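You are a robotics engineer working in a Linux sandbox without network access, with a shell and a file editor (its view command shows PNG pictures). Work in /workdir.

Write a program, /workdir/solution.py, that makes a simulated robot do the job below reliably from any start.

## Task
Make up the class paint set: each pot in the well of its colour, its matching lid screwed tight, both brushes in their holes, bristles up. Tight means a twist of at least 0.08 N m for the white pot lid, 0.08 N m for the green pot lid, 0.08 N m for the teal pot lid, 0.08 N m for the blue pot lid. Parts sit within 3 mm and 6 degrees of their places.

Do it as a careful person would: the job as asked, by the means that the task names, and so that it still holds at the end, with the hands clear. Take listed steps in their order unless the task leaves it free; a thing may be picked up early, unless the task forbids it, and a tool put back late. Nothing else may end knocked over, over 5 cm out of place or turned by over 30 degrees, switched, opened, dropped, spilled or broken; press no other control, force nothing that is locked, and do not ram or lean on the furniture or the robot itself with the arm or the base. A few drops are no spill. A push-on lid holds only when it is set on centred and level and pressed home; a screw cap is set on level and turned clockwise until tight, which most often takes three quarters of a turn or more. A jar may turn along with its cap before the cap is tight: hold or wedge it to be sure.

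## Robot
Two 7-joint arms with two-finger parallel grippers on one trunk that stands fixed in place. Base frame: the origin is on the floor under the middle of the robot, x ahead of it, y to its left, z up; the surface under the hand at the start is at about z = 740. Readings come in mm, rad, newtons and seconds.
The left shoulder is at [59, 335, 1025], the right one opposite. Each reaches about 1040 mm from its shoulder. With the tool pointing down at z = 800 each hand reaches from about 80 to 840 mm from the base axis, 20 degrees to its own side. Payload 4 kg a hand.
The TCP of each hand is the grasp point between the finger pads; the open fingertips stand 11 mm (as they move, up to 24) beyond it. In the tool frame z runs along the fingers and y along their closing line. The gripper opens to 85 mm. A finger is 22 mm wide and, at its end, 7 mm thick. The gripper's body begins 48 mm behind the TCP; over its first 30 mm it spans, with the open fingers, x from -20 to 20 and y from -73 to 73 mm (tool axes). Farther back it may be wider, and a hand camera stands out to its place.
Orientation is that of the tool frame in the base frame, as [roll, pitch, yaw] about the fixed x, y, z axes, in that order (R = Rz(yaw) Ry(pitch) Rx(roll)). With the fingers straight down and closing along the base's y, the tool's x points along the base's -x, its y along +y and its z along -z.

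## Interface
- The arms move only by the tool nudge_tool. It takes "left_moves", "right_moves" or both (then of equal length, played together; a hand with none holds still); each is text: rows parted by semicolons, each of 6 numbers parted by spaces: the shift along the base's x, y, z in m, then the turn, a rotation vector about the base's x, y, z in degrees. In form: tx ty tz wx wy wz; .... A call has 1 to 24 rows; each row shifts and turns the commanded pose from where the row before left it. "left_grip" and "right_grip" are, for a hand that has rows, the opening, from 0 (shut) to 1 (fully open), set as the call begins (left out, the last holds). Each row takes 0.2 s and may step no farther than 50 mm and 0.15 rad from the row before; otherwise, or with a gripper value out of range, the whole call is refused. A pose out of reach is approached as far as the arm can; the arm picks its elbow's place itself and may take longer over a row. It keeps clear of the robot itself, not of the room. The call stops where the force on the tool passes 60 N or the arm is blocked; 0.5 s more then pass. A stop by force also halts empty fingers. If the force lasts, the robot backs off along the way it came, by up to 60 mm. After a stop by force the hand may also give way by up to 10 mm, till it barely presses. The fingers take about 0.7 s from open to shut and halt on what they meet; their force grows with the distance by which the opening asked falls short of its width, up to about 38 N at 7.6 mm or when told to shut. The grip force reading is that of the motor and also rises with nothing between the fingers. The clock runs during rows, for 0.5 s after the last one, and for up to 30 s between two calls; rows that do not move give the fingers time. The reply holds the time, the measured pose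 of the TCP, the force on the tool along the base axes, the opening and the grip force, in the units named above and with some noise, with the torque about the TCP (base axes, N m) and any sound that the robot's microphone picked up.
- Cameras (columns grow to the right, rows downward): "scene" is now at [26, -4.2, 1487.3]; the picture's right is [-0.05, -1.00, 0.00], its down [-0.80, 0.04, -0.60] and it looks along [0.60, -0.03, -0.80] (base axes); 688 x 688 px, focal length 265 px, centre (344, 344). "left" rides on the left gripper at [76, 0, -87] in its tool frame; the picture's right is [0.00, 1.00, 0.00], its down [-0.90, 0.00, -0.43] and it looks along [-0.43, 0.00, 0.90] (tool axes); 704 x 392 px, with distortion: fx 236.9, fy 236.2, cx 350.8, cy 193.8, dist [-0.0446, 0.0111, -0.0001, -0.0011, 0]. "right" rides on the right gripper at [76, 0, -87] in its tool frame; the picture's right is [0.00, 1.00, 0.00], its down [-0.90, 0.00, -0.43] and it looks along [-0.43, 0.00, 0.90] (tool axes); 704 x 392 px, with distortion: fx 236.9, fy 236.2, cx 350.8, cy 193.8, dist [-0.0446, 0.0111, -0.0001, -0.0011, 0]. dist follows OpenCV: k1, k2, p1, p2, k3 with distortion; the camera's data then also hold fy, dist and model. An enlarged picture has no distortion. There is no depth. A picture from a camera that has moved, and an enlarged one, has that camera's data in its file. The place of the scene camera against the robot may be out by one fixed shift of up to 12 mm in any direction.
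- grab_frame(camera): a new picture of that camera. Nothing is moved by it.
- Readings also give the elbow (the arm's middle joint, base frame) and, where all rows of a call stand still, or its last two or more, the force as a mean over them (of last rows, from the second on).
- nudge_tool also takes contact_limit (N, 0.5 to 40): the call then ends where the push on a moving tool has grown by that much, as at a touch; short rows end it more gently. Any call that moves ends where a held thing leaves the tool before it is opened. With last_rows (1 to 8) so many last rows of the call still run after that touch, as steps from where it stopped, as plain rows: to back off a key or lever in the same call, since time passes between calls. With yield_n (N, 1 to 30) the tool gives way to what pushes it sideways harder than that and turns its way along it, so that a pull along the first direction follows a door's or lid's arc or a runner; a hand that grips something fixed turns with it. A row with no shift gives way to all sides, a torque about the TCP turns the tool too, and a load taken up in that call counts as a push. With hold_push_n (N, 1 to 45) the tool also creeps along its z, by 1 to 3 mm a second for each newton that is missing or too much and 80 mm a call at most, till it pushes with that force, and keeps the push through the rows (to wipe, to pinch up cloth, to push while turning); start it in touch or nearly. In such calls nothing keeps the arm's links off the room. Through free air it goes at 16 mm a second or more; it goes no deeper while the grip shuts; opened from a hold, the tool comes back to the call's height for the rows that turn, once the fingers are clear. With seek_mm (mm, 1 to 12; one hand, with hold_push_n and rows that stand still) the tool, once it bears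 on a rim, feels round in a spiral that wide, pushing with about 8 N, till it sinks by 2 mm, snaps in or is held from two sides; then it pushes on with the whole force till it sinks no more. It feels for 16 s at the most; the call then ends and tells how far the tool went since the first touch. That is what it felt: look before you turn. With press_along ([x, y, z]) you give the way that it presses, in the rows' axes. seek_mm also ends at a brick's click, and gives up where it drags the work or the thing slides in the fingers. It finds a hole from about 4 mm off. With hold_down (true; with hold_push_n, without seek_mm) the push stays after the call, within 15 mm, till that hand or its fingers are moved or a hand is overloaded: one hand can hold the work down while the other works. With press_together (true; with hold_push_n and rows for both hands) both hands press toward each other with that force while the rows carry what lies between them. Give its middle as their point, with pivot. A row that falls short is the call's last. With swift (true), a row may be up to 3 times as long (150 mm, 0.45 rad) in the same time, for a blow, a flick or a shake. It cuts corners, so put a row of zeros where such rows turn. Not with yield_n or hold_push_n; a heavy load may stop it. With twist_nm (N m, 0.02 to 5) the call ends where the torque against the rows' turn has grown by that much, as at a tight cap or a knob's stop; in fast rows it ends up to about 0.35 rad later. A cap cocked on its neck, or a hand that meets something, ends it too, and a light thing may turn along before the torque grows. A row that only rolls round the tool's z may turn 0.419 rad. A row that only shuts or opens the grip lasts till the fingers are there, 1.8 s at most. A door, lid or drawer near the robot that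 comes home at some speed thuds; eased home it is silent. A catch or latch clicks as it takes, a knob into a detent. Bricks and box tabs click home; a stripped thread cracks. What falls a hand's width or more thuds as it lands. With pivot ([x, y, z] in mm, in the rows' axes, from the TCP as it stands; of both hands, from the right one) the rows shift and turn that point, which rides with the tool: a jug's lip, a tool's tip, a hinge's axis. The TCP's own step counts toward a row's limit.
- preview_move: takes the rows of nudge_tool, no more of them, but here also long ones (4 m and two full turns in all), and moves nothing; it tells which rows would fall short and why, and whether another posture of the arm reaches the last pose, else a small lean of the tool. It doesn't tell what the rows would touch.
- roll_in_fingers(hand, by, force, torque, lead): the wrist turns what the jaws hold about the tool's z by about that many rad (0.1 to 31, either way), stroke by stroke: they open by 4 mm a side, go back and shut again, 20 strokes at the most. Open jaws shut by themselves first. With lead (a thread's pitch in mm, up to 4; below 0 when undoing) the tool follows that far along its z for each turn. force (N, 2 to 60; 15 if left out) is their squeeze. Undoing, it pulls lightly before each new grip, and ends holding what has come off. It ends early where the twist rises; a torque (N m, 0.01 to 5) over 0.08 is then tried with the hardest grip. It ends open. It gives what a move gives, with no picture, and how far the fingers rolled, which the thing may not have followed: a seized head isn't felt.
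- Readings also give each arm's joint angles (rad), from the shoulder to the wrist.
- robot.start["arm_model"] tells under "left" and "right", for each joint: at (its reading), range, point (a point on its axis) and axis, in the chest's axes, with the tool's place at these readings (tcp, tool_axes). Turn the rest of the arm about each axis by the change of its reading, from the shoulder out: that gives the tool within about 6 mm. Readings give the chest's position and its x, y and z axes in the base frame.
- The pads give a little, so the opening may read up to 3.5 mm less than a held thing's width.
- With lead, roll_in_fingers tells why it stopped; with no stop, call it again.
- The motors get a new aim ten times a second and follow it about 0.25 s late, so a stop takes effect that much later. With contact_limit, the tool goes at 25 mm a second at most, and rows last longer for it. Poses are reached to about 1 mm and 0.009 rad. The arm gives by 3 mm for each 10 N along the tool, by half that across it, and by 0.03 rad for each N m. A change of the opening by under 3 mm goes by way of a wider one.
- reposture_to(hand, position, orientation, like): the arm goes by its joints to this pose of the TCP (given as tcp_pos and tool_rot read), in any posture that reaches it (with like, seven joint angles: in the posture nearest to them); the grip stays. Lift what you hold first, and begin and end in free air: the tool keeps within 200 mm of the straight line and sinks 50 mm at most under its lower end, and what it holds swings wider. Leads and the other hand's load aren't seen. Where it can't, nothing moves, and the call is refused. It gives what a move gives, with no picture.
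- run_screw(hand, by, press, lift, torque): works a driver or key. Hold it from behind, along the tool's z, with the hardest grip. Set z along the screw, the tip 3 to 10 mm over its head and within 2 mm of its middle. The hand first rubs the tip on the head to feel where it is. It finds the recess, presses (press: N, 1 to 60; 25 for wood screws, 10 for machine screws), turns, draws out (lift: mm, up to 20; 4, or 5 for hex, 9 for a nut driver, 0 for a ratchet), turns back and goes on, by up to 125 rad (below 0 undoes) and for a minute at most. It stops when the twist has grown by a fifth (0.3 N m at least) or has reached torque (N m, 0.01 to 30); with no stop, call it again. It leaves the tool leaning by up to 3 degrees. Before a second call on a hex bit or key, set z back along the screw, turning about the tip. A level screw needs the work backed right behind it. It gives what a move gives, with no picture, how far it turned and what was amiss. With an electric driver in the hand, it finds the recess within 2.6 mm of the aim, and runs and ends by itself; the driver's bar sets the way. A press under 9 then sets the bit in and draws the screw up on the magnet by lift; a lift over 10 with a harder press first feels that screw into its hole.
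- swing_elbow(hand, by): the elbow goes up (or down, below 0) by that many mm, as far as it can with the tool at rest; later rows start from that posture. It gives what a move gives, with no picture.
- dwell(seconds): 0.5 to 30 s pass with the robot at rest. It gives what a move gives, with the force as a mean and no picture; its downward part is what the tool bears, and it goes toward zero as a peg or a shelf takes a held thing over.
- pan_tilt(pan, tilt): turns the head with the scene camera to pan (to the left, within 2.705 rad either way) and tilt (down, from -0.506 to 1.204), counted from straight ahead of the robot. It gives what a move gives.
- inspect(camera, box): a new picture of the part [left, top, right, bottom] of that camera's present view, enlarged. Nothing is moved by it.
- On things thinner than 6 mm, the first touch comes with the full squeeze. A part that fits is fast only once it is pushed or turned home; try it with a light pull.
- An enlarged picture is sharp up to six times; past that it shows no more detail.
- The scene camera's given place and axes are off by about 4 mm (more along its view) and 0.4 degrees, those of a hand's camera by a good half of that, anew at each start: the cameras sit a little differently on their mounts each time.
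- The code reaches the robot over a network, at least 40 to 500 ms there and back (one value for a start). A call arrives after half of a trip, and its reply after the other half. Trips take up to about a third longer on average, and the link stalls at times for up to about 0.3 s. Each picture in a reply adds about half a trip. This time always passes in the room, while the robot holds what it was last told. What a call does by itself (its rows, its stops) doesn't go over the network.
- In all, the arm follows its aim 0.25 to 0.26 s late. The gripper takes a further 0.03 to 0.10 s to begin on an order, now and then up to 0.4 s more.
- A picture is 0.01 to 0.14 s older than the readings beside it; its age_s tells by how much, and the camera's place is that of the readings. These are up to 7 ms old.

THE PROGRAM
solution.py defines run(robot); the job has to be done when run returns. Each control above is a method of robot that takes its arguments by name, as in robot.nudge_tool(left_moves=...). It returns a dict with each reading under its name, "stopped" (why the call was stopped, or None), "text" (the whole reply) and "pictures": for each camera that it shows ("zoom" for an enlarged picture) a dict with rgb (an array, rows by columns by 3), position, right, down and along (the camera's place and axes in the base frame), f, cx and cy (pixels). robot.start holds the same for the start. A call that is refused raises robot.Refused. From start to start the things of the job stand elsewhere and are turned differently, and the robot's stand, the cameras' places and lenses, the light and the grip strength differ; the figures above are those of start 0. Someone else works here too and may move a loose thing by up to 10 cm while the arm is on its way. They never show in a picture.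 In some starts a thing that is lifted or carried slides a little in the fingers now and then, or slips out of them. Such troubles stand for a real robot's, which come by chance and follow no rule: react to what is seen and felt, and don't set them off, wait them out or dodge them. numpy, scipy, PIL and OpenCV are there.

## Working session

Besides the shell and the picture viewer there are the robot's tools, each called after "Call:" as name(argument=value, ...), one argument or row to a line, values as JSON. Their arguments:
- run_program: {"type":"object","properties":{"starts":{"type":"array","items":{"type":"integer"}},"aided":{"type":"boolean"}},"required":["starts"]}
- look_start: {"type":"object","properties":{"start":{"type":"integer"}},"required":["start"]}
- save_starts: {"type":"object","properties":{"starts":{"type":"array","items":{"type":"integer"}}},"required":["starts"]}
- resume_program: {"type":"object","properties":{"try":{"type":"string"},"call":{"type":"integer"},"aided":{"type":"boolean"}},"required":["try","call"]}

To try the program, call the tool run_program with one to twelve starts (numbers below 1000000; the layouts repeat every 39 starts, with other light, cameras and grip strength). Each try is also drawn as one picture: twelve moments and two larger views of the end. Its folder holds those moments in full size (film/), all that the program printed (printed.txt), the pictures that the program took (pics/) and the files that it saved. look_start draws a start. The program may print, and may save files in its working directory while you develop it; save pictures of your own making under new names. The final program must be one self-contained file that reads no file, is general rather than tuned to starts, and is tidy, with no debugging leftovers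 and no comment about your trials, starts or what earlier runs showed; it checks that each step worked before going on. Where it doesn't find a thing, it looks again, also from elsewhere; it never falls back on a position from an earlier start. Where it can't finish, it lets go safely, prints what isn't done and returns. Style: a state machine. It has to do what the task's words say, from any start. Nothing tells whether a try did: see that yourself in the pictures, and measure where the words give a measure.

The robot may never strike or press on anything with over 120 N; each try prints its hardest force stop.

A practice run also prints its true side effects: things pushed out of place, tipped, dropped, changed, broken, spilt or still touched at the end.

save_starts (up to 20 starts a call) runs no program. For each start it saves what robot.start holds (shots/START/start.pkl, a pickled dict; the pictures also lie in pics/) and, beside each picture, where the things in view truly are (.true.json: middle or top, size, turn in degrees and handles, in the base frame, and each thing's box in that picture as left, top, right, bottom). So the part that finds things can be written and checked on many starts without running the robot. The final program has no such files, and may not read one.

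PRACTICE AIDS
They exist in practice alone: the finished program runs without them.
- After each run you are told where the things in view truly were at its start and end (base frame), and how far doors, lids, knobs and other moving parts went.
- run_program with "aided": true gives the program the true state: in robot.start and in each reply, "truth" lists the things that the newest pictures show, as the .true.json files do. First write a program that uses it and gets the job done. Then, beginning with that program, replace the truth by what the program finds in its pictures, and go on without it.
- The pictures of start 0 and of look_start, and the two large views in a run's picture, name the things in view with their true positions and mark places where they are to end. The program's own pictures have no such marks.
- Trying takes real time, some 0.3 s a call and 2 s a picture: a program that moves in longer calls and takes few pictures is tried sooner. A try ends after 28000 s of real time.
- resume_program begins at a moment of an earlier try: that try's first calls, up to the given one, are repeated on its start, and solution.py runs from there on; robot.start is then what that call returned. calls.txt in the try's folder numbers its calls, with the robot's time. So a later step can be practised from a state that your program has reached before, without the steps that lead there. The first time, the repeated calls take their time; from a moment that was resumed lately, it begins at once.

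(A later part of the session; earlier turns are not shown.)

```bash
cd /workdir && ls && wc -l src/* && cat build.sh && cat src/e_arm.py
```

```text
build.sh
dev
lg.sh
pics
runs
shots
sm.sh
solution.py
src
st.sh
start0
tab.py
v
  163 src/a_geometry.py
  156 src/b_shapes.py
  272 src/c_views.py
  217 src/d_finding.py
  196 src/e_arm.py
  144 src/f_world.py
  161 src/g_planner.py
  394 src/h_job.py
 1703 total
#!/bin/bash
# build.sh [dev]
cd /workdir; cat src/*.py > solution.py
[ "$1" = dev ] && cat dev/tail.py ${2:+dev/$2.py} >> solution.py
python -c "import solution" && wc -l solution.py
# ----------------------------------------------------------------------------------- the arms

UPPER_ARM, FOREARM, HAND = 420.8, 314.4, 310.0
HAND_CAMERA = frame((76, 0, -87), axes(Y, np.array([-0.43, 0, 0.90])))
MAX_ROWS, ROW_TURN = 24, 0.14
SAFE_Z, PARK_Z = 960.0, 1000.0


class Mishap(Exception):
    """A step did not go as it should."""


def tool_solids(opening):
    """The hand in the tool's frame: first the fingers, then the body, the camera and the wrist."""
    face, tip = opening / 2, np.interp(opening, (0, 34, 50, 85), (24, 23.5, 22.5, 11))
    fingers = [Solid.box((-half, side * face, back), (half, side * (face + thick), front))
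               for half, thick, back, front in ((11, 7.5, tip - 38, tip), (8, 15, tip - 38, tip - 7),
                                                (8, 24, tip - 38, tip - 24), (19.5, 34, -48, tip - 37))
               for side in (-1, 1)]
    return fingers + [Solid.box((-20, -70, -97), (20, 70, -48)), Solid.rod(38, -140, -85),
                      Solid.box((-55, -17, -122), (-33, 17, -84)), Solid.box((64, -15, -118), (98, 15, -82)),
                      Solid.box((30, -46, -165), (78, 46, -135)), Solid.rod(46, -350, -135)]


def steps_along(start, path, length):
    """The shifts and turns, each short enough for a row, that lead through the poses of a path."""
    steps = []
    for a, b in zip([start, *path], path):
        twist = twist_between(a, b)
        count = int(max(norm(twist[:3]) / length, norm(twist[3:]) / ROW_TURN)) + 1
        steps += [twist / count] * count
    return steps


def rows_text(steps):
    return '; '.join(' '.join(f'{value:.5f}' for value in np.r_[step[:3] / 1000, np.degrees(step[3:])])
                     for step in steps)


class Arm:
    def __init__(self, robot, side):
        self.robot, self.side, self.camera = robot, side, Camera(robot, side)
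        sign = 1 if side == 'left' else -1
        self.shoulder = np.array([60.0, 330 * sign, 1025])
        self.joint_signs = np.array([-sign, 1, sign, 1, sign, 1, sign])
        self.rest = self.facing_out(np.array([480, 510 * sign, PARK_Z]))
        near, far = np.array([self.shoulder, self.rest[:3, 3]]) * (1, -1, 1)
        self.other_arm = Solid(frame((near + far) / 2, axes(far - near, UP)), (norm(far - near) / 2, 0, 400))
        self.is_parked = False
        self.read(robot.start)
        self.aim = self.pose

    def read(self, reply):
        def reading(name):
            return np.array(reply[f'{self.side}_{name}'], float)

        self.pose = frame(reading('tcp_pos'), Rotation.from_euler('xyz', reading('tool_rot')).as_matrix())
        self.joints = reading('joint angles') * self.joint_signs
        self.opening, self.squeeze = float(reading('opening')), float(reading('gripper_force'))

    def wrist(self, poses):
        """The way from the shoulder to the wrist."""
        return poses[..., :3, 3] - HAND * poses[..., :3, 2] - self.shoulder

    def pose_for(self, joints):
        links = np.array(list(itertools.accumulate(turn(joints[:, None] * ([UP, Y] * 4)[:7]), np.matmul)))
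        return frame(self.shoulder + (UPPER_ARM, FOREARM, HAND) @ links[1::2, :, 2], links[-1] * (-1, -1, 1))

    def joints_for(self, poses):
        """The joint angles that reach each pose with the elbow up."""
        wrist = self.wrist(poses)
        span = np.clip(norm(wrist), 120, UPPER_ARM + FOREARM - 0.1)
        bearing = np.arctan2(wrist[..., 1], wrist[..., 0])
        elbow = np.arccos((span ** 2 - UPPER_ARM ** 2 - FOREARM ** 2) / (2 * UPPER_ARM * FOREARM))
        pitch = angle_between(wrist, UP) - np.arcsin(FOREARM * np.sin(elbow) / span)
        forearm = Rotation.from_euler('ZY', np.stack([bearing, pitch + elbow], -1))
        hand = (forearm.inv().as_matrix() @ poses[..., :3, :3] * (-1, -1, 1)).T
        swivel = np.arctan(hand[2, 1] / (hand[2, 0] + 1e-9))
        bend = np.arctan2(hand[2, 0] * np.cos(swivel) + hand[2, 1] * np.sin(swivel), hand[2, 2])
        roll = np.arctan2(hand[0, 1] - hand[1, 0], hand[0, 0] + hand[1, 1]) - swivel
        roll = (roll + np.pi) % (2 * np.pi) - np.pi
        return np.stack([bearing, pitch, 0 * pitch, elbow, swivel, bend, roll], -1)

    def strain(self, poses):
        """A cost for each pose that grows toward the joints' limits and is infinite beyond."""
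        _, pitch, _, elbow, _, bend, roll = self.joints_for(poses).T
        cost = (0.1 * abs(roll) + 0.4 * (roll / 2.7) ** 6 + 0.02 / elbow ** 2 + 0.5 * (elbow / 2.42) ** 12
                + 0.3 * np.exp(-(bend / 0.2) ** 2) + np.exp(-(pitch / 0.2) ** 2))
        room = np.minimum(*map(self.other_arm.distance, (poses[..., :3, 3], self.shoulder + self.wrist(poses))))
        is_within = (pitch > 0.1) & (elbow > 0.25) & (elbow < 2.42) & (abs(bend) < 1.92) & (abs(roll) < 2.7)
        return np.where(is_within & (room > 220), cost, np.inf)

    def facing_out(self, position, roll=0.0):
        """The pose with the fingers down and, but for the roll, the camera away from the shoulder."""
        return frame(position, axes(position - self.shoulder, -UP) @ turn(roll * UP))

    def within_reach(self, pose):
        """The pose, leaning so that the arm need neither stretch fully nor stand its upper half upright."""
        hinge = unit(np.cross(-UP, pose[:3, 3] - self.shoulder))
        trials = np.array([twisted(pose, np.r_[0, 0, 0, hinge * lean])
                           for lean in sorted(np.arange(-30, 46) / 50, key=abs)])
        shortfall = np.maximum(norm(self.wrist(trials)) - 722, 100 * (0.25 - self.joints_for(trials)[:, 1]))
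        return trials[np.maximum(shortfall, 0).argmin()]

    def path_to(self, goal, height):
        """Up to this height, across with the joints turning evenly, and down to the goal."""
        start, end = self.aim[:3, 3], goal[:3, 3]
        rise, fall = UP * max(height - start[2], 0), UP * max(height - end[2], 0)
        path = [shifted(self.aim, rise / 2)]
        for position, joints in zip(np.linspace(start + rise, end + fall, 6),
                                    np.linspace(self.joints, self.joints_for(goal), 6)):
            path.append(frame(position, self.pose_for(joints)[:3, :3]))
        return [self.within_reach(pose) for pose in [*path, shifted(goal, fall / 2)]] + [goal]

    def can_follow(self, path):
        steps = [twist_between(a, b) for a, b in zip([self.aim, *path], path)]
        reply = self.robot.preview_move(**{f'{self.side}_moves': rows_text(steps)})
        return not any('fall short' in key for key in reply)

    def send(self, steps, opening=None, **options):
        """Plays rows. Gives the reason why they were stopped, if they were."""
        self.is_parked = False
        if opening is not None:
            options[f'{self.side}_grip'] = float(np.clip(opening / 85, 0, 1))
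        for first in range(0, len(steps), MAX_ROWS):
            rows = steps[first:first + MAX_ROWS]
            reply = self.robot.nudge_tool(**{f'{self.side}_moves': rows_text(rows)}, **options)
            self.read(reply)
            stop = reply['stopped'] or next((key for key in reply if 'out of reach' in key), None)
            if stop or 'hold_push_n' in options:
                self.aim = self.pose
                return stop
            for row in rows:
                self.aim = twisted(self.aim, row)
            self.aim = twisted(self.aim, twist_between(self.aim, self.pose) / 2)
        return None

    def move(self, *path, opening=None, pace=40):
        stop = self.send(steps_along(self.aim, path, pace) + [np.zeros(6)], opening)
        if stop:
            raise Mishap(stop)

    def feel(self, pose, force, pace=5):
        """Moves slowly toward a pose, and tells whether something was met on the way."""
        return bool(self.send(steps_along(self.aim, [pose], pace), contact_limit=force))

    def twist(self, steps, torque):
        """Turns what the fingers hold, and tells whether it came to resist with this torque."""
        stop = self.send(steps, twist_nm=torque)
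        if stop and 'torque' not in stop:
            raise Mishap(stop)
        return bool(stop)

        self.send([np.zeros(6)] * 2, opening)

    def reposture(self, pose, joints):
        """Goes by the joints to a pose, in the posture nearest to these angles. Tells whether it could."""
        with contextlib.suppress(self.robot.Refused):
            self.read(self.robot.reposture_to(
                hand=self.side, position=pose[:3, 3].tolist(), like=(joints * self.joint_signs).tolist(),
                orientation=Rotation.from_matrix(pose[:3, :3]).as_euler('xyz').tolist()))
            self.aim = self.pose
            return True
        return False

    def park(self):
        """Takes the arm out of the head camera's sight, and into its easiest posture."""
        if self.is_parked:
            return
        if self.pose[2, 3] < PARK_Z - 10:
            self.send(steps_along(self.aim, self.path_to(self.rest, PARK_Z)[:2], 40))
        path, easiest = self.path_to(self.rest, PARK_Z), self.joints_for(self.rest)
        if self.can_follow(path):
            self.move(*path)
        if not self.reposture(self.rest, easiest):
            self.unwind()
            if not self.reposture(self.rest, easiest):
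                raise Mishap('the arm is wound up')
        self.is_parked = True

    def unwind(self):
        """Holds the hand out with upper arm and wrist nearly straight, where they can flip over."""
        with contextlib.suppress(self.robot.Refused):
            self.read(self.robot.swing_elbow(hand=self.side, by=300))
        joints = np.array([self.joints_for(self.pose)[0], 0.15, 0, 1.6, 0, 0.25, 0])
        for like in np.linspace(self.joints, joints, 3):
            self.reposture(self.pose_for(joints), like)

    def look(self, point, radius):
        view = self.camera.zoom(self.pose @ HAND_CAMERA, point, radius)
        view.mount[:3, 3] = (self.pose @ HAND_CAMERA)[:3, 3]
        view.blinds = [solid.at(self.pose) for solid in tool_solids(self.opening)[:9]]
        return view
```

```bash
cd /workdir && cat src/h_job.py
```

```text
# -------------------------------------------------------------------------- the state machine

SNUG_TWIST, PROOF_TWIST = 0.14, 0.2
MAX_TRIES, MAX_CARRIES, MAX_MISHAPS = 20, 6, 60
LOCAL = np.array([10, 10, 1, 1e-5, 1e-5, 0.3])


class Job:
    """Each state does one step, checks it, and gives the next state. A mishap leads to recover."""

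    def __init__(self, robot):
        self.robot, self.head = robot, Camera(robot, 'scene')
        self.arms = [Arm(robot, side) for side in ('left', 'right')]
        self.world = self.key = self.arm = self.hold = self.grip = self.last_grip = self.goal = None
        self.thread_bites, self.tight, self.in_the_way, self.shunned = {}, set(), set(), []
        self.tries, self.carries, self.mishaps, self.full_squeeze = Counter(), 0, 0, 0.0

    def run(self):
        state = self.set_up
        while state:
            try:
                state = state()
            except (Mishap, self.robot.Refused) as mishap:
                print(f'{state.__name__}, {name_of(self.key)}: {mishap}')
                self.mishaps += 1
                state = self.recover if self.mishaps < MAX_MISHAPS else self.finish

    # ---- states

    def set_up(self):
        """Finds the holder and the boards, and sets all three cameras right by them."""
        view = self.overview()
        self.world = World(view)
        holder, views = self.world.holder, [view]
        for arm in self.arms:
            for roll in (-1.4, 0, 1.4):
                self.travel(arm, viewpoint(arm, holder.centre, 65 * roll, roll))
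                views.append(arm.look(holder.centre, 170).around(holder.centre, 190))
        nearby = holder.centre + grid(range(-32, 33, 2), range(-32, 33, 2), [0])
        change = find_slab(HOLDER, views[2], nearby, holder.pose[None, :3, :3]).pose @ inverse(holder.pose)
        for slab in self.world.slabs:
            slab.pose = change @ slab.pose
        self.head.error = twist_between(np.eye(4), inverse(view.mount) @ change @ view.pose @ inverse(view.gaze))
        cameras = [self.head] + [arm.camera for arm in self.arms]
        refine(self.world.slabs, views, slack=SLIDING, reaches=(8, 5, 3, 1.5, 1.2, 1.2), cameras=cameras)
        if min(evidence(holder, [view]).edges for view in views) < 0.55:
            for camera in cameras:
                camera.error = np.zeros(6)
            self.world = None
            raise Mishap('the cameras disagree about the holder')
        self.world.backdrop = Backdrop(view, self.world.slabs)
        return self.survey

    def survey(self):
        """Looks over the table and chooses the next part: pots, then lids, then brushes."""
        self.world.update(self.overview(), self.part if self.grip is not None else None)
        if self.grip is not None:
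            return self.carry
        parts = self.world.parts
        unseen = [key for key in PARTS if key not in parts and self.tries[key] < 3]
        due = unseen or [key for key in self.in_the_way if self.tries[key] < MAX_TRIES] or self.due()
        if not due:
            return self.finish
        heights = {key: part.skin[:, 2].max() for key, part in parts.items()}
        self.key = min(due, key=lambda key: (self.tries[key] // 3, -heights.get(key, 0)))
        return self.measure if self.key in parts else self.search

    def search(self):
        """Looks for a missing part with the hand cameras, from places all over the table."""
        self.tries[self.key] += 3
        if self.tries[self.key] > MAX_TRIES / 2:
            self.world.ghosts.clear()
        middle = np.mean([slab.centre for slab in self.world.slabs], 0)
        for place in middle + grid([0], np.linspace(-400, 400, 5), [0])[::-1 if self.key in POTS else 1]:
            arm = self.nearest_arm(place)
            for way in (100 * X, -100 * X):
                self.travel(arm, viewpoint(arm, place + way, 0))
                self.world.seek(mosaic([arm.look(place + way, 200)]))
                if self.key in self.world.parts:
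                    return self.measure if self.key in self.due() else self.survey
        raise Mishap('it is nowhere to be seen')

    def measure(self):
        """Takes a close look at the part, and tells from it what is left to do with it."""
        self.tries[self.key] += 1
        self.measure_part()
        if self.part.shape is LID:
            if self.thread_bites.get(self.key, self.world.is_set_on(self.part)):
                return self.screw
        elif self.world.is_seated(self.key):
            return self.survey
        self.world.settle(self.part)
        return self.pick if self.tries[self.key] <= MAX_TRIES else self.survey

    def pick(self):
        part = self.part
        _, choice = self.planner().picking(part.pose)
        if choice is None:
            self.clear_the_way()
            raise Mishap('no grip clears the things round it')
        arm, self.hold, pose = choice
        self.shunned.append((arm, pose))
        planned = part.pose
        self.approach(arm, pose)
        grip = inverse(squeezed(inverse(arm.pose) @ part.pose, inverse(pose) @ planned))
        arm.set_grip(0)
        self.check_width()
        self.grip, self.last_grip, self.carries, self.full_squeeze = grip, grip, 0, arm.squeeze
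        self.shunned.pop()
        arm.move(shifted(arm.aim, 25 * UP), pace=9)
        return self.carry

    def carry(self):
        """Sees how the part sits in the fingers, and takes it to its seat or to a resting place."""
        self.carries += 1
        self.measure_grip()
        if self.carries > 2 * MAX_CARRIES or not self.is_on_the_pads():
            return self.abandon
        self.goal = self.planner().destination(self.arm, self.hold, self.grip)
        pose = self.goal.pose @ self.grip
        self.shunned.append((self.arm, pose))
        self.travel(self.arm, shifted(pose, (self.goal.entry + 18) * UP))
        self.shunned.pop()
        return self.insert if self.goal.entry else self.put_down

    def put_down(self):
        if self.measure_grip():
            return self.carry
        pose = self.goal.pose @ self.grip
        pose = shifted(pose, UP * max(TABLE_Z - outward(pose, self.hold.sweep)[:, 2].min(), 0))
        self.arm.move(shifted(pose, 8 * UP))
        self.arm.feel(shifted(pose, -4 * UP), 2.5, pace=1.5)
        if self.height_over(pose) > 6:
            self.shunned.append((self.arm, pose))
            raise Mishap('something is in its way')
        return self.release

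    def insert(self):
        """Lowers the part into its seat. If it keeps landing on the rim, feels for the way in.

        A lid is never lifted off the neck again: its thread may have caught, and would lift the pot.
        """
        arm, entry, is_lid = self.arm, self.goal.entry, self.part.shape is LID
        for attempt in range(4):
            if self.measure_grip():
                return self.carry
            pose = self.measure_holder() @ self.goal.pose @ self.grip
            arm.move(shifted(pose, (entry + 12) * UP))
            arm.move(shifted(pose, (entry + 5) * UP))
            arm.feel(shifted(pose, -4 * UP), 3, pace=2)
            self.check_width()
            is_on_rim = abs(self.height_over(pose) - entry) < min(3, entry / 2)
            if is_on_rim and (attempt or is_lid):
                arm.send([np.zeros(6)] * 4, seek_mm=3, hold_push_n=6, press_along=[0, 0, -1])
            if abs(self.height_over(pose)) <= entry / 2 or (is_on_rim and is_lid):
                return self.release
            arm.move(shifted(arm.pose, (entry + 18 - self.height_over(pose)) * UP), pace=9)
        self.shunned.append((arm, pose))
        self.carries += MAX_CARRIES // 2
        raise Mishap('it does not go in')

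    def release(self):
        self.check_width()
        self.part.pose, self.grip = self.goal.pose, None
        self.in_the_way.discard(self.key)
        self.thread_bites.pop(self.key, None)
        self.let_go()
        return self.measure if self.part.shape is LID and self.goal.entry else self.survey

    def screw(self):
        """Turns the lid stroke by stroke, following the thread down, till the twist rises."""
        arm, stroke = self.planner().stroke()
        self.hold = HOLDS[LID][0]
        self.shunned.append((arm, stroke[0]))
        stroke = self.approach(arm, stroke[0]) @ stroke
        turned, angles = 0.0, np.arange(len(stroke)) * 2 * np.pi / len(SPINS[LID])
        while turned < 25:
            sunk = np.minimum(THREAD_LEAD * (turned + angles) / (2 * np.pi), self.thread_left())
            path = [shifted(pose, -depth * UP) for pose, depth in zip(stroke, sunk)]
            arm.set_grip(self.hold.width - 4 if turned < 12 else 0)
            self.check_width()
            if arm.twist(steps_along(arm.aim, path[1:], 40), SNUG_TWIST):
                arm.set_grip(0)
                if arm.twist([twist_between(arm.aim, spun(arm.aim, self.part.centre, -0.02))] * 14, PROOF_TWIST):
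                    self.thread_bites[self.key] = True
                    self.let_go()
                    return self.check_lid
            reached = np.argmin([norm(turn_between(arm.pose, pose)) for pose in path])
            turned += max(angles[reached], 1)
            arm.set_grip(self.hold.width + PLAY)
            arm.move(*shifted(stroke[reached::-1], -sunk[reached] * UP))
        self.thread_bites[self.key] = False
        raise Mishap('it does not get tight')

    def check_lid(self):
        """A lid that resists turning is tight only if it sits level at the end of its thread."""
        self.measure_part()
        if not self.world.is_seated(self.key) or self.thread_left() > THREAD_TRAVEL / 2:
            raise Mishap('it is not down on its thread')
        self.tight.add(self.key)
        self.shunned.pop()
        return self.survey

    def abandon(self):
        """Sets the part down just as it is held, on a free place."""
        place, = self.world.free_places(self.part, 1)
        self.travel(self.arm, self.arm.facing_out(place + 190 * UP))
        self.arm.feel(self.arm.facing_out(place), 2.5, pace=2)
        self.forget_part()
        self.let_go(3 * PLAY)
        return self.survey

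    def recover(self):
        """Gets the hand clear, keeping hold of what it still holds."""
        if self.grip is not None:
            self.arm.set_grip(0)
            if not self.is_gripping():
                self.forget_part()
        if self.grip is None and self.hold and self.arm.pose[2, 3] < SAFE_Z - 50:
            self.let_go()
        return self.survey if self.world else self.set_up

    def finish(self):
        for step in [self.abandon] * (self.grip is not None) + [arm.park for arm in self.arms]:
            with contextlib.suppress(Mishap, self.robot.Refused):
                step()
        for key in PARTS:
            if not (self.world and self.is_done(key)):
                print(f'Not done: {name_of(key)}')

    # ---- steps that the states share

    @property
    def part(self):
        return self.world.parts[self.key]

    def is_done(self, key):
        return self.world.is_seated(key) and (key not in LIDS or key in self.tight)

    def due(self):
        """The parts of the first step of the job that can still be worked on."""
        lids = [lid for pot, lid in zip(POTS, LIDS) if self.is_done(pot)]
        steps = [[key for key in keys if not self.is_done(key) and self.tries[key] < MAX_TRIES]
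                 for keys in (POTS, lids, BRUSHES)]
        return next((keys for keys in steps if keys), [])

    def clear_the_way(self):
        """Has the nearest loose neighbour of the part dealt with first."""
        gaps = {key: norm(level(other.centre - self.part.centre)) for key, other in self.world.parts.items()
                if key != self.key and not self.world.is_seated(key)}
        self.in_the_way = {key for key, gap in gaps.items() if gap == min(130, *gaps.values())}

    def planner(self):
        has_seat = self.key not in LIDS or self.is_done((POT, self.part.colour))
        has_hope = self.grip is None or self.carries <= MAX_CARRIES
        return Planner(self.world, self.arms, self.part, self.shunned, has_seat and has_hope)

    def nearest_arm(self, point):
        return min(self.arms, key=lambda arm: norm(point - arm.shoulder) + 110 * arm.is_parked)

    def overview(self):
        for arm in self.arms:
            arm.park()
        return mosaic([self.head.zoom(self.head.wide.mount, np.array([590, y, TABLE_Z]), 280)
                       for y in (0, 400, -400)])

    def travel(self, arm, goal):
        """Takes a hand to a pose over everything between; with a load, no higher than need be."""
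        for other in self.arms:
            if other is not arm:
                other.park()
        self.arm, path = arm, arm.path_to(goal, SAFE_Z)
        if self.grip is not None:
            points = np.vstack([self.hold.sweep[::3], inward(self.grip, self.part.shape.skin)])
            for height in range(800, 1061, 20):
                path = arm.path_to(goal, height)
                crossing = itertools.accumulate(steps_along(path[1], path[2:-2], 15), twisted, initial=path[1])
                if all(self.world.gaps(outward(pose, points), np.ones(len(points)), self.part).min() > 14
                       for pose in crossing):
                    break
        if not arm.can_follow(path):
            raise Mishap('the arm cannot get there')
        arm.move(*path, pace=40 if self.grip is None else 30)

    def approach(self, arm, pose):
        """Brings the open fingers round the part, after a last look. Gives the correction made."""
        self.travel(arm, backed_off(pose, self.hold.standoff))
        part, opening = self.part, self.hold.width + PLAY
        seen = self.world.refit(part, arm.look(part.centre, part.shape.radius + 15).around(part.centre, 80))
        if seen is None or norm(seen.centre - part.centre) > 5:
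            self.forget_part()
            raise Mishap('it has moved')
        change = frame(seen.centre - part.centre)
        part.pose, pose = change @ part.pose, change @ pose
        arm.move(backed_off(pose, self.hold.standoff), opening=opening)
        for _ in range(2):
            has_met = arm.feel(pose, 4)
            if norm((arm.pose - pose)[:3, 3]) < 2:
                break
            if has_met:
                raise Mishap('the hand met something')
        return change

    def let_go(self, play=PLAY):
        hold, self.hold = self.hold, None
        self.arm.set_grip(hold.width + play)
        self.arm.move(backed_off(self.arm.pose, hold.standoff), pace=12)

    def forget_part(self):
        del self.world.parts[self.key]
        self.grip = None

    def is_gripping(self):
        return abs(self.arm.opening - self.hold.width) < 4

    def check_width(self):
        if not self.is_gripping():
            raise Mishap('it is not in the fingers')

    def thread_left(self):
        """How far the lid has yet to sink."""
        seat, = self.world.seats(self.part)
        return np.clip(self.part.centre[2] - seat.pose[2, 3] + THREAD_TRAVEL, 0, THREAD_TRAVEL)

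    def height_over(self, pose):
        return self.arm.pose[2, 3] - pose[2, 3]

    def measure_part(self):
        """Finds the part's exact pose from two sides."""
        part, views = self.part, []
        arm = self.nearest_arm(part.centre)
        for aside in np.sign(arm.shoulder[1]) * np.array([80, -80]) + 25 * ((self.tries[self.key] % 3) - 1):
            self.travel(arm, viewpoint(arm, part.centre, aside))
            views.append(arm.look(part.centre, part.shape.radius + 35))
        ticks = range(-16, 17, 2)
        seen = locate(part, views, solids_of(self.world.others(part)), grid(ticks, ticks, ticks))
        if seen.evidence.edges < 0.5:
            self.forget_part()
            self.world.seek(mosaic([arm.look(part.centre, 200)]))
            if self.key not in self.world.parts or norm(self.part.centre - part.centre) < 10:
                self.world.parts.pop(self.key, None)
                self.world.ghosts += [part] * (part.colour == 'white')
            raise Mishap('it is not where it seemed to be')
        part.pose = seen.pose

    def measure_grip(self):
        """Sees how the part sits in the fingers, and tells whether it has slid or swung in them."""
        self.check_width()
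        arm, part = self.arm, self.part
        centre, radius = outward(arm.pose, inverse(self.grip)[:3, 3]), part.shape.radius + 20
        views = [arm.look(centre, radius), self.head.zoom(self.head.wide.mount, centre, radius)]
        for view, count in zip(views, (9, None)):
            view.mount, view.blinds = inverse(arm.pose) @ view.mount, tool_solids(arm.opening)[:count]
        held = locate_held(part.at(inverse(self.last_grip)), views)
        self.grip, part.pose, part.evidence = inverse(held.pose), arm.pose @ held.pose, held.evidence
        if norm(held.skin - inward(self.last_grip, part.shape.skin)).max() < 2.8 and self.is_on_the_pads():
            return False
        self.last_grip = self.grip
        return True

    def is_on_the_pads(self):
        """A part that slips toward the palm lets the fingertips fold, and the squeeze falls."""
        return self.part.evidence.edges > 0.38 and self.arm.squeeze > 0.6 * self.full_squeeze

    def measure_holder(self):
        """The change from where the holder is thought to be to where this hand's camera sees it."""
        holder = self.world.holder
        place = np.r_[self.goal.pose[:2, 3], TABLE_Z + 28]
        view, seen = self.arm.look(place, 110).around(place, 150), holder.at(holder.pose)
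        solids = solids_of(self.world.others(holder))
        refine([seen], [view], solids, LOCAL)
        if evidence(seen, [view], solids).edges < 0.5:
            raise Mishap('the holder has moved')
        return seen.pose @ inverse(holder.pose)


def name_of(key):
    return f'{key[1]} {key[0].name}' if key else 'the table'


def squeezed(pose, planned):
    """The pose of a part in the tool's frame, once the pads have centred it and set it straight."""
    return twisted(planned, twist_between(planned, pose) * (1, 0, 1, 0, 1, 0))


def viewpoint(arm, point, aside, roll=0.0):
    """A pose above everything from which the hand's camera sees a point, this far from its side."""
    out = unit(level(point - arm.shoulder))
    position = level(point + aside * np.cross(UP, out) - 50 * out) + SAFE_Z * UP
    return arm.within_reach(arm.facing_out(position, -roll))


def run(robot):
    Job(robot).run()
```

```bash
cd /workdir && cat src/f_world.py src/g_planner.py
```

```text
# ------------------------------------------------------------------------- what is on the table

POTS = [(POT, colour) for colour in COLOURS]
LIDS = [(LID, colour) for colour in COLOURS]
BRUSHES = [(BRUSH, 'yellow', number) for number in range(len(HOLES))]
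PARTS = BRUSHES + POTS + LIDS
PATCH = slab_shape('patch', (19, 9, 0.1))

Goal = namedtuple('Goal', 'pose entry')


class World:
    """Where the things are believed to be. A part's key begins with its shape and its colour."""

    def __init__(self, view):
        self.holder = self.find_slab(HOLDER, view, -300, 300)
        middle = self.holder.centre[1]
        self.slabs = [self.holder, self.find_slab(POT_BOARD, view, middle + 100, 520),
                      self.find_slab(LID_BOARD, view, -520, middle - 100)]
        patches = view.colours(outward(self.holder.pose, PATCHES[:, None] + 0.6 * PATCH.skin))
        self.well_colours = max(itertools.permutations(COLOURS), key=lambda order: sum(
            has_colour(patch, colour).mean() for patch, colour in zip(patches, order)))
        self.backdrop = Backdrop(view, self.slabs)
        self.parts, self.ghosts = {}, []

    @staticmethod
    def find_slab(shape, view, right, left):
        slab = find_slab(shape, view, grid(range(380, 800, 4), np.arange(right, left, 4), [0]))
        scaled = slab.at(slab.pose)
        refine([scaled], [view], slack=SLIDING + (0, 0, 10, 0.01, 0.01, 0), reaches=(6, 4, 2.5, 1.5))
        if evidence(scaled, [view]).edges < 0.45:
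            raise Mishap(f'the {shape.name} is not to be seen')
        return slab

    def others(self, thing=None):
        return [other for other in [*self.slabs, *self.parts.values()] if other is not thing]

    def is_vacant(self, pose, part=None):
        return all(norm(other.centre - pose[:3, 3]) > 20 for other in self.others(part))

    def seats(self, part):
        """Where a part is to be put: a pot's well, the neck of a lid's pot, a brush's free holes."""
        if part.shape is BRUSH:
            seats = [Goal(self.holder.pose @ frame(hole + UP * (75 - HOLE_DEPTH)), HOLE_DEPTH) for hole in HOLES]
            return [seat for seat in seats if self.is_vacant(seat.pose, part)]
        floor = WELLS[self.well_colours.index(part.colour)] - WELL_DEPTH * UP
        height, entry = (26, WELL_DEPTH) if part.shape is POT else (52 + 6.5 - LID_OVERLAP, LID_OVERLAP)
        return [Goal(self.holder.pose @ frame(floor + height * UP), entry)]

    def is_seated(self, key):
        part = self.parts.get(key)
        if part is None or angle_between(part.axis, UP) > np.radians(6):
            return False
        sunk = THREAD_TRAVEL if part.shape is LID else 0
        feet = [inward(seat.pose, outward(part.pose, UP * part.shape.skin[:, 2].min()))
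                - UP * part.shape.skin[:, 2].min() for seat in self.seats(part)]
        return any(norm(foot[:2]) < 3 and -3 - sunk < foot[2] < 3 for foot in feet)

    def is_set_on(self, lid):
        """Whether a lid is round the neck of its pot, if not quite level."""
        seat, = self.seats(lid)
        offset = inward(seat.pose, lid.centre)
        return lid.axis[2] > 0.95 and norm(offset[:2]) < 3 and -3 - THREAD_TRAVEL < offset[2] < 3.5

    def move_slab(self, slab, pose):
        """What sits in the holder goes along with it."""
        for key in [key for key in self.parts if slab is self.holder and self.is_seated(key)]:
            self.parts[key].pose = pose @ inverse(slab.pose) @ self.parts[key].pose
        slab.pose = pose

    def refit(self, thing, view):
        """A copy of the thing, slid to where this view shows it, or None if it is not there."""
        copy, solids = thing.at(thing.pose), solids_of(self.others(thing))
        refine([copy], [view], solids, SLIDING)
        copy.evidence = evidence(copy, [view], solids)
        return copy if copy.evidence.edges > 0.42 else None

    def update(self, view, held=None):
        """Checks each thing against the head camera's view, and looks for those that are missing."""
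        for slab in self.slabs:
            seen = self.refit(slab, view) or self.find_slab(slab.shape, view, *slab.centre[1] + (-130, 130))
            if norm(seen.skin - slab.skin).max() > 2:
                self.move_slab(slab, seen.pose)
        for key, part in list(self.parts.items()):
            if part is not held:
                seen = self.refit(part, view)
                if seen is None:
                    del self.parts[key]
                elif norm(seen.centre - part.centre) > 4:
                    part.pose = seen.pose
        self.seek(view)

    def seek(self, view):
        """Looks for the missing parts in a view from above, the white ones last."""
        missing = [key for key in PARTS if key not in self.parts]
        patches = [Thing(PATCH, self.holder.pose @ frame(place)) for place in PATCHES]
        for key in sorted(missing, key=lambda key: key[1] == 'white'):
            is_open = ~silhouettes(view, [*patches, *self.parts.values(), *self.ghosts], 4)
            is_open &= self.backdrop.foreground(view)
            guesses = key in BRUSHES and self.standing_brushes(view, key[1])
            guesses = guesses or sightings(view, *key[:2], is_open, solids_of(self.others()))
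            if guesses:
                self.parts[key] = max(guesses, key=merit)

    def standing_brushes(self, view, colour):
        """Brushes not known yet that stand in holes. From one side they look much like lying ones."""
        poses = [self.holder.pose @ frame(hole + UP * (75 - HOLE_DEPTH)) for hole in HOLES]
        poses += [self.slabs[2].pose @ frame(hole * (side, side, 1) + UP * (75 - BOARD_HOLE_DEPTH))
                  for hole in BOARD_HOLES for side in (-1, 1)]
        fits = [self.refit(Thing(BRUSH, pose, colour), view) for pose in poses if self.is_vacant(pose)]
        return [fit for fit in fits if fit and fit.evidence.edges > 0.6 and fit.evidence.surface > 0.6]

    def settle(self, part):
        """Evens out the measured pose of a part that stands or lies flat on the table or a slab."""
        ways = [UP, -UP, *(compass(4) if part.shape is POT else [unit(level(part.pose[2, :3]))])]
        top = part.pose[:3, :3] @ max(ways, key=lambda way: way @ part.pose[2, :3])
        flat = part.at(frame(part.centre, swing(top, UP) @ part.pose[:3, :3]))
        floor = max([TABLE_Z] + [2 * slab.centre[2] - TABLE_Z for slab in self.slabs
                                 if slab.solids[0].distance(np.r_[part.centre[:2], slab.centre[2]]) < 2])
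        drop = flat.skin[:, 2].min() - floor
        if angle_between(top, UP) < np.radians(6) and abs(drop) < 3.5:
            part.pose = shifted(flat.pose, -drop * UP)

    def gaps(self, points, margins, part=None):
        """How near the points come to the table, the backdrop and each thing, in margins."""
        gaps = [((points[:, 2] - TABLE_Z) / margins).min(), (self.backdrop.distance(points) / margins).min()]
        for thing in self.others(part):
            near = norm(points - thing.centre) < thing.shape.radius + 20
            if near.any():
                gaps.append(min((solid.distance(points[near]) / margins[near]).min() for solid in thing.solids))
        return np.array(gaps)

    def free_places(self, part, count=4):
        """Roomy places on the near part of the table."""
        places = grid(range(410, 571, 20), range(-300, 301, 20), [TABLE_Z])
        room = np.min([solid.distance(places) for solid in solids_of(self.others(part))], 0) - part.shape.radius
        worth = np.where(room > 12, np.minimum(room, 70) - 0.1 * np.abs(places[:, 1]), -np.inf)
        chosen = []
        while len(chosen) < count and np.isfinite(worth).any():
            chosen.append(places[worth.argmax()])
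            worth[norm(places - chosen[-1]) < 110] = -np.inf
        return chosen


# ---------------------------------------------------------------------------- choosing grips

PLAY = 9.0
MAX_TILT = np.radians(62)
REGRIP_COST, USUAL_GRIP_COST = 2.2, 1.2
BODY_CORNERS = np.vstack([solid.skin(60) for solid in tool_solids(45)[8:]])
SPINS = {shape: np.array([frame(rotation=axes(way, UP)) for way in compass(count)])
         for shape, count in ((POT, 4), (LID, 24), (BRUSH, 24))}


class Hold:
    """A way to hold a shape: across a width, with the pads on a zone, from several directions."""

    def __init__(self, width, standoff, zone, rotations, offsets):
        self.width, self.standoff = width, standoff
        self.grips = np.array([backed_off(frame(zone.mean(0), rotation), 20) for rotation in rotations])
        self.offsets = np.array([frame(offset) for offset in offsets])
        self.looseness = np.array([[self.pad_cost(inward(grip @ offset, zone)) for offset in self.offsets]
                                   for grip in self.grips]) + 0.4 * abs(rotations[0][2, 1])
        solids = tool_solids(width + PLAY) + tool_solids(width)[:2]
        tool = np.vstack([solid.skin(4 - min(solid.pose[2, 3], 0) / 16) for solid in solids])
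        self.sweep = np.vstack([tool, tool[tool[:, 2] < -40][::2] - standoff * UP])
        self.margins = np.interp(self.sweep[:, 2], (-100, 10), (5, 1.3))

    @staticmethod
    def pad_cost(zone):
        """The cost of a grip whose pads cover little of the zone, given in the tool's frame."""
        inset = np.minimum(11 - np.abs(zone[:, 0]), 23.5 - zone[:, 2])
        share = np.clip(inset / 4, 0, 1).mean()
        return 0.4 / share + 0.02 * abs(zone[:, 0].mean()) if share > 0.35 else np.inf


def crosswise(limit):
    """Tool axes that close along the part's y and come at it from up to this far off its top."""
    return [turn(Y * np.radians(lean)) @ DOWN for lean in range(-limit, limit + 1, 10)]


def lengthwise(ways):
    """Tool axes that close along the part's axis and come at it along these ways."""
    return [axes(np.cross(sign * UP, way), way) for way in ways for sign in (-1, 1)]


HOLDS = {
    POT: [Hold(36, 45, grid(range(-8, 9, 2), [0], range(-6, 13, 2)), crosswise(180),
               grid((-6, 0, 6), [0], (-4, 0, 4))),
          Hold(36, 45, grid(range(-8, 9, 2), [0], range(-24, -11, 2)), crosswise(180), grid((-6, 0, 6), [0], (-4, 4))),
          Hold(52, 45, compass(16) * 7, lengthwise(compass(24)[:6]), grid((-7, 0, 7), [0], (1, 5)))],
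    LID: [Hold(34, 40, grid([0], [0], range(-6, 7)), crosswise(180),
               grid((-8, -4, 0, 4, 8), [0], (-2, -0.5, 4))),
          Hold(13, 45, compass(16) * 7, lengthwise([X]), grid([0], [0], (1, 5)))],
    BRUSH: [Hold(11.5, 80, grid([0], [0], range(15, 22)), crosswise(120), grid((-8, 0, 8), [0], (-1, 3)))]}

Pick = namedtuple('Pick', 'arm hold pose')


def resting_goals(part, places):
    """The part on an end or on its side at each place, to be gripped anew."""
    standing = {POT: [axes(X, UP), axes(X + Y, UP)], LID: [axes(X, UP), DOWN], BRUSH: []}
    rotations = [axes(UP, way) for way in compass(8)] + standing[part.shape]
    return [Goal(frame(place - UP * (part.shape.skin @ rotation[2]).min(), rotation), 0)
            for place in places for rotation in rotations]


class Planner:
    """Chooses how to take up one part and where to put it, so that it gets to its seat."""

    def __init__(self, world, arms, part, shunned, may_seat=True):
        self.world, self.arms, self.part, self.shunned = world, arms, part, shunned
        self.goals = world.seats(part) * may_seat + resting_goals(part, world.free_places(part))
        self.targets = np.array([goal.pose for goal in self.goals])[:, None] @ SPINS[part.shape]
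        self.ways = [(arm, hold, *way) for arm in arms for hold in HOLDS[part.shape]
                     for way in zip(hold.grips, hold.looseness)]
        self.efforts = np.array([self.placing_costs(*way[:3]).min(1) for way in self.ways])
        self.to_go = np.array([0.0 if goal.entry else 50.0 for goal in self.goals])
        for _ in range(3):
            onward = self.efforts + (self.efforts + self.to_go).min(1, keepdims=True)
            self.to_go = np.minimum(self.to_go, REGRIP_COST + onward.min(0))

    def awkwardness(self, arm, hold, poses, max_slant=0.75):
        """What tool poses, and the ways in and out, cost the arm, leaving aside the things on the table."""
        tilt, slant = angle_between(poses[..., :3, 2], -UP), np.abs(poses[..., 2, 1])
        is_fair = (tilt < MAX_TILT) & (slant < max_slant)
        fair, costs = poses[is_fair], np.where(is_fair, 0.6 * tilt ** 2 + 0.3 * tilt + 2 * slant ** 2, np.inf)
        if len(fair):
            lowest = (fair[:, 2, :3] @ BODY_CORNERS.T).min(1) + fair[:, 2, 3]
            strain = np.maximum(arm.strain(fair), arm.strain(backed_off(fair, hold.standoff)))
            costs[is_fair] += np.where(lowest > TABLE_Z + 6, strain, np.inf)
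        for pose in [pose for owner, pose in self.shunned if owner is arm]:
            unlike = 2 * np.sum((fair - pose)[:, :3, :3] ** 2, (1, 2)) + (norm((fair - pose)[:, :3, 3]) / 30) ** 2
            costs[is_fair] += 1.5 * np.exp(-unlike)
        return costs

    def placing_costs(self, arm, hold, grip):
        """The awkwardness at each goal and spin. A part held by its ends cannot be seated."""
        costs = self.awkwardness(arm, hold, self.targets @ grip, 0.2)
        costs[[goal.entry > 0 and hold is not HOLDS[self.part.shape][0] for goal in self.goals]] = np.inf
        return costs

    def crowding(self, hold, pose, is_placing=False):
        """The cost of the hand's nearness to things. Placing, the fingers may reach the table first."""
        gaps = self.world.gaps(outward(pose, hold.sweep), hold.margins, self.part)[is_placing:]
        return np.sum(2 * np.maximum(gaps ** -2.0 - 0.15, 0)) if gaps.min() > 1 else np.inf

    def roomiest(self, hold, poses, costs, limit, is_placing=False):
        """The least cost under the limit once crowding is counted, and the index of that pose."""
        best = np.inf, None
        for index in zip(*np.unravel_index(np.argsort(costs, None)[:60], costs.shape)):
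            if costs[index] + 0.05 >= min(limit, best[0]):
                break
            cost = costs[index] + self.crowding(hold, poses[index], is_placing)
            best = (cost, index) if cost < best[0] else best
        return best

    def placing(self, arm, hold, grip, limit=np.inf):
        """The cost of the best goal for the part in this grip, and the index of goal and spin."""
        costs = self.placing_costs(arm, hold, grip) + self.to_go[:, None]
        return self.roomiest(hold, self.targets @ grip, costs, limit, True)

    def picking(self, pose):
        """The least cost of seating the part from this pose, and the pick to begin with."""
        spins, options, best = pose @ SPINS[self.part.shape], [], (np.inf, None)
        for (arm, hold, grip, looseness), then in zip(self.ways, (self.efforts + self.to_go).min(1)):
            first = self.awkwardness(arm, hold, spins @ grip)
            options += [(first + loose, then, arm, hold, grip @ offset)
                        for offset, loose in zip(hold.offsets, looseness) if first.min() + loose + then < np.inf]
        for first, then, arm, hold, grip in sorted(options, key=lambda option: option[0].min() + option[1]):
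            cost, index = self.roomiest(hold, spins @ grip, first, best[0] - then)
            cost += self.placing(arm, hold, grip, best[0] - cost)[0] if cost + then < best[0] else np.inf
            if cost < best[0]:
                best = cost, Pick(arm, hold, spins[index] @ grip)
        return best

    def destination(self, arm, hold, grip):
        """The best goal for the part in this grip. A resting place must leave room to go on from."""
        for _ in range(12):
            _, index = self.placing(arm, hold, grip)
            if index is None:
                raise Mishap('there is no room to put it down')
            goal = Goal(self.targets[index], self.goals[index[0]].entry)
            to_go = 0 if goal.entry else min(self.picking(goal.pose)[0] + REGRIP_COST - USUAL_GRIP_COST, 50)
            if to_go <= self.to_go[index[0]]:
                break
            self.to_go[index[0]] = to_go
        return goal

    def stroke(self):
        """The arm, and its poses in clockwise order, for one stroke of screwing a lid."""
        hold, best = HOLDS[LID][0], (np.inf, None, None)
        for arm, lean in itertools.product(self.arms, range(-30, 31, 10)):
            grip = frame(rotation=turn(Y * np.radians(lean)) @ DOWN) @ frame((lean / 4, 0, -20.5))
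            poses = frame(self.part.centre) @ SPINS[LID][::-1] @ grip
            costs = self.awkwardness(arm, hold, poses)
            costs += [self.crowding(hold, pose) if cost < best[0] else 0 for pose, cost in zip(poses, costs)]
            for steps, first in itertools.product((3, 5, 7, 10), range(len(poses))):
                index = (first + np.arange(steps + 1)) % len(poses)
                best = min(best, (costs[index].max() + 4 / steps + 0.2 * arm.is_parked, arm, poses[index]), key=lambda way: way[0])
        if best[1] is None:
            raise Mishap('no hand has room to turn it')
        return best[1:]
```

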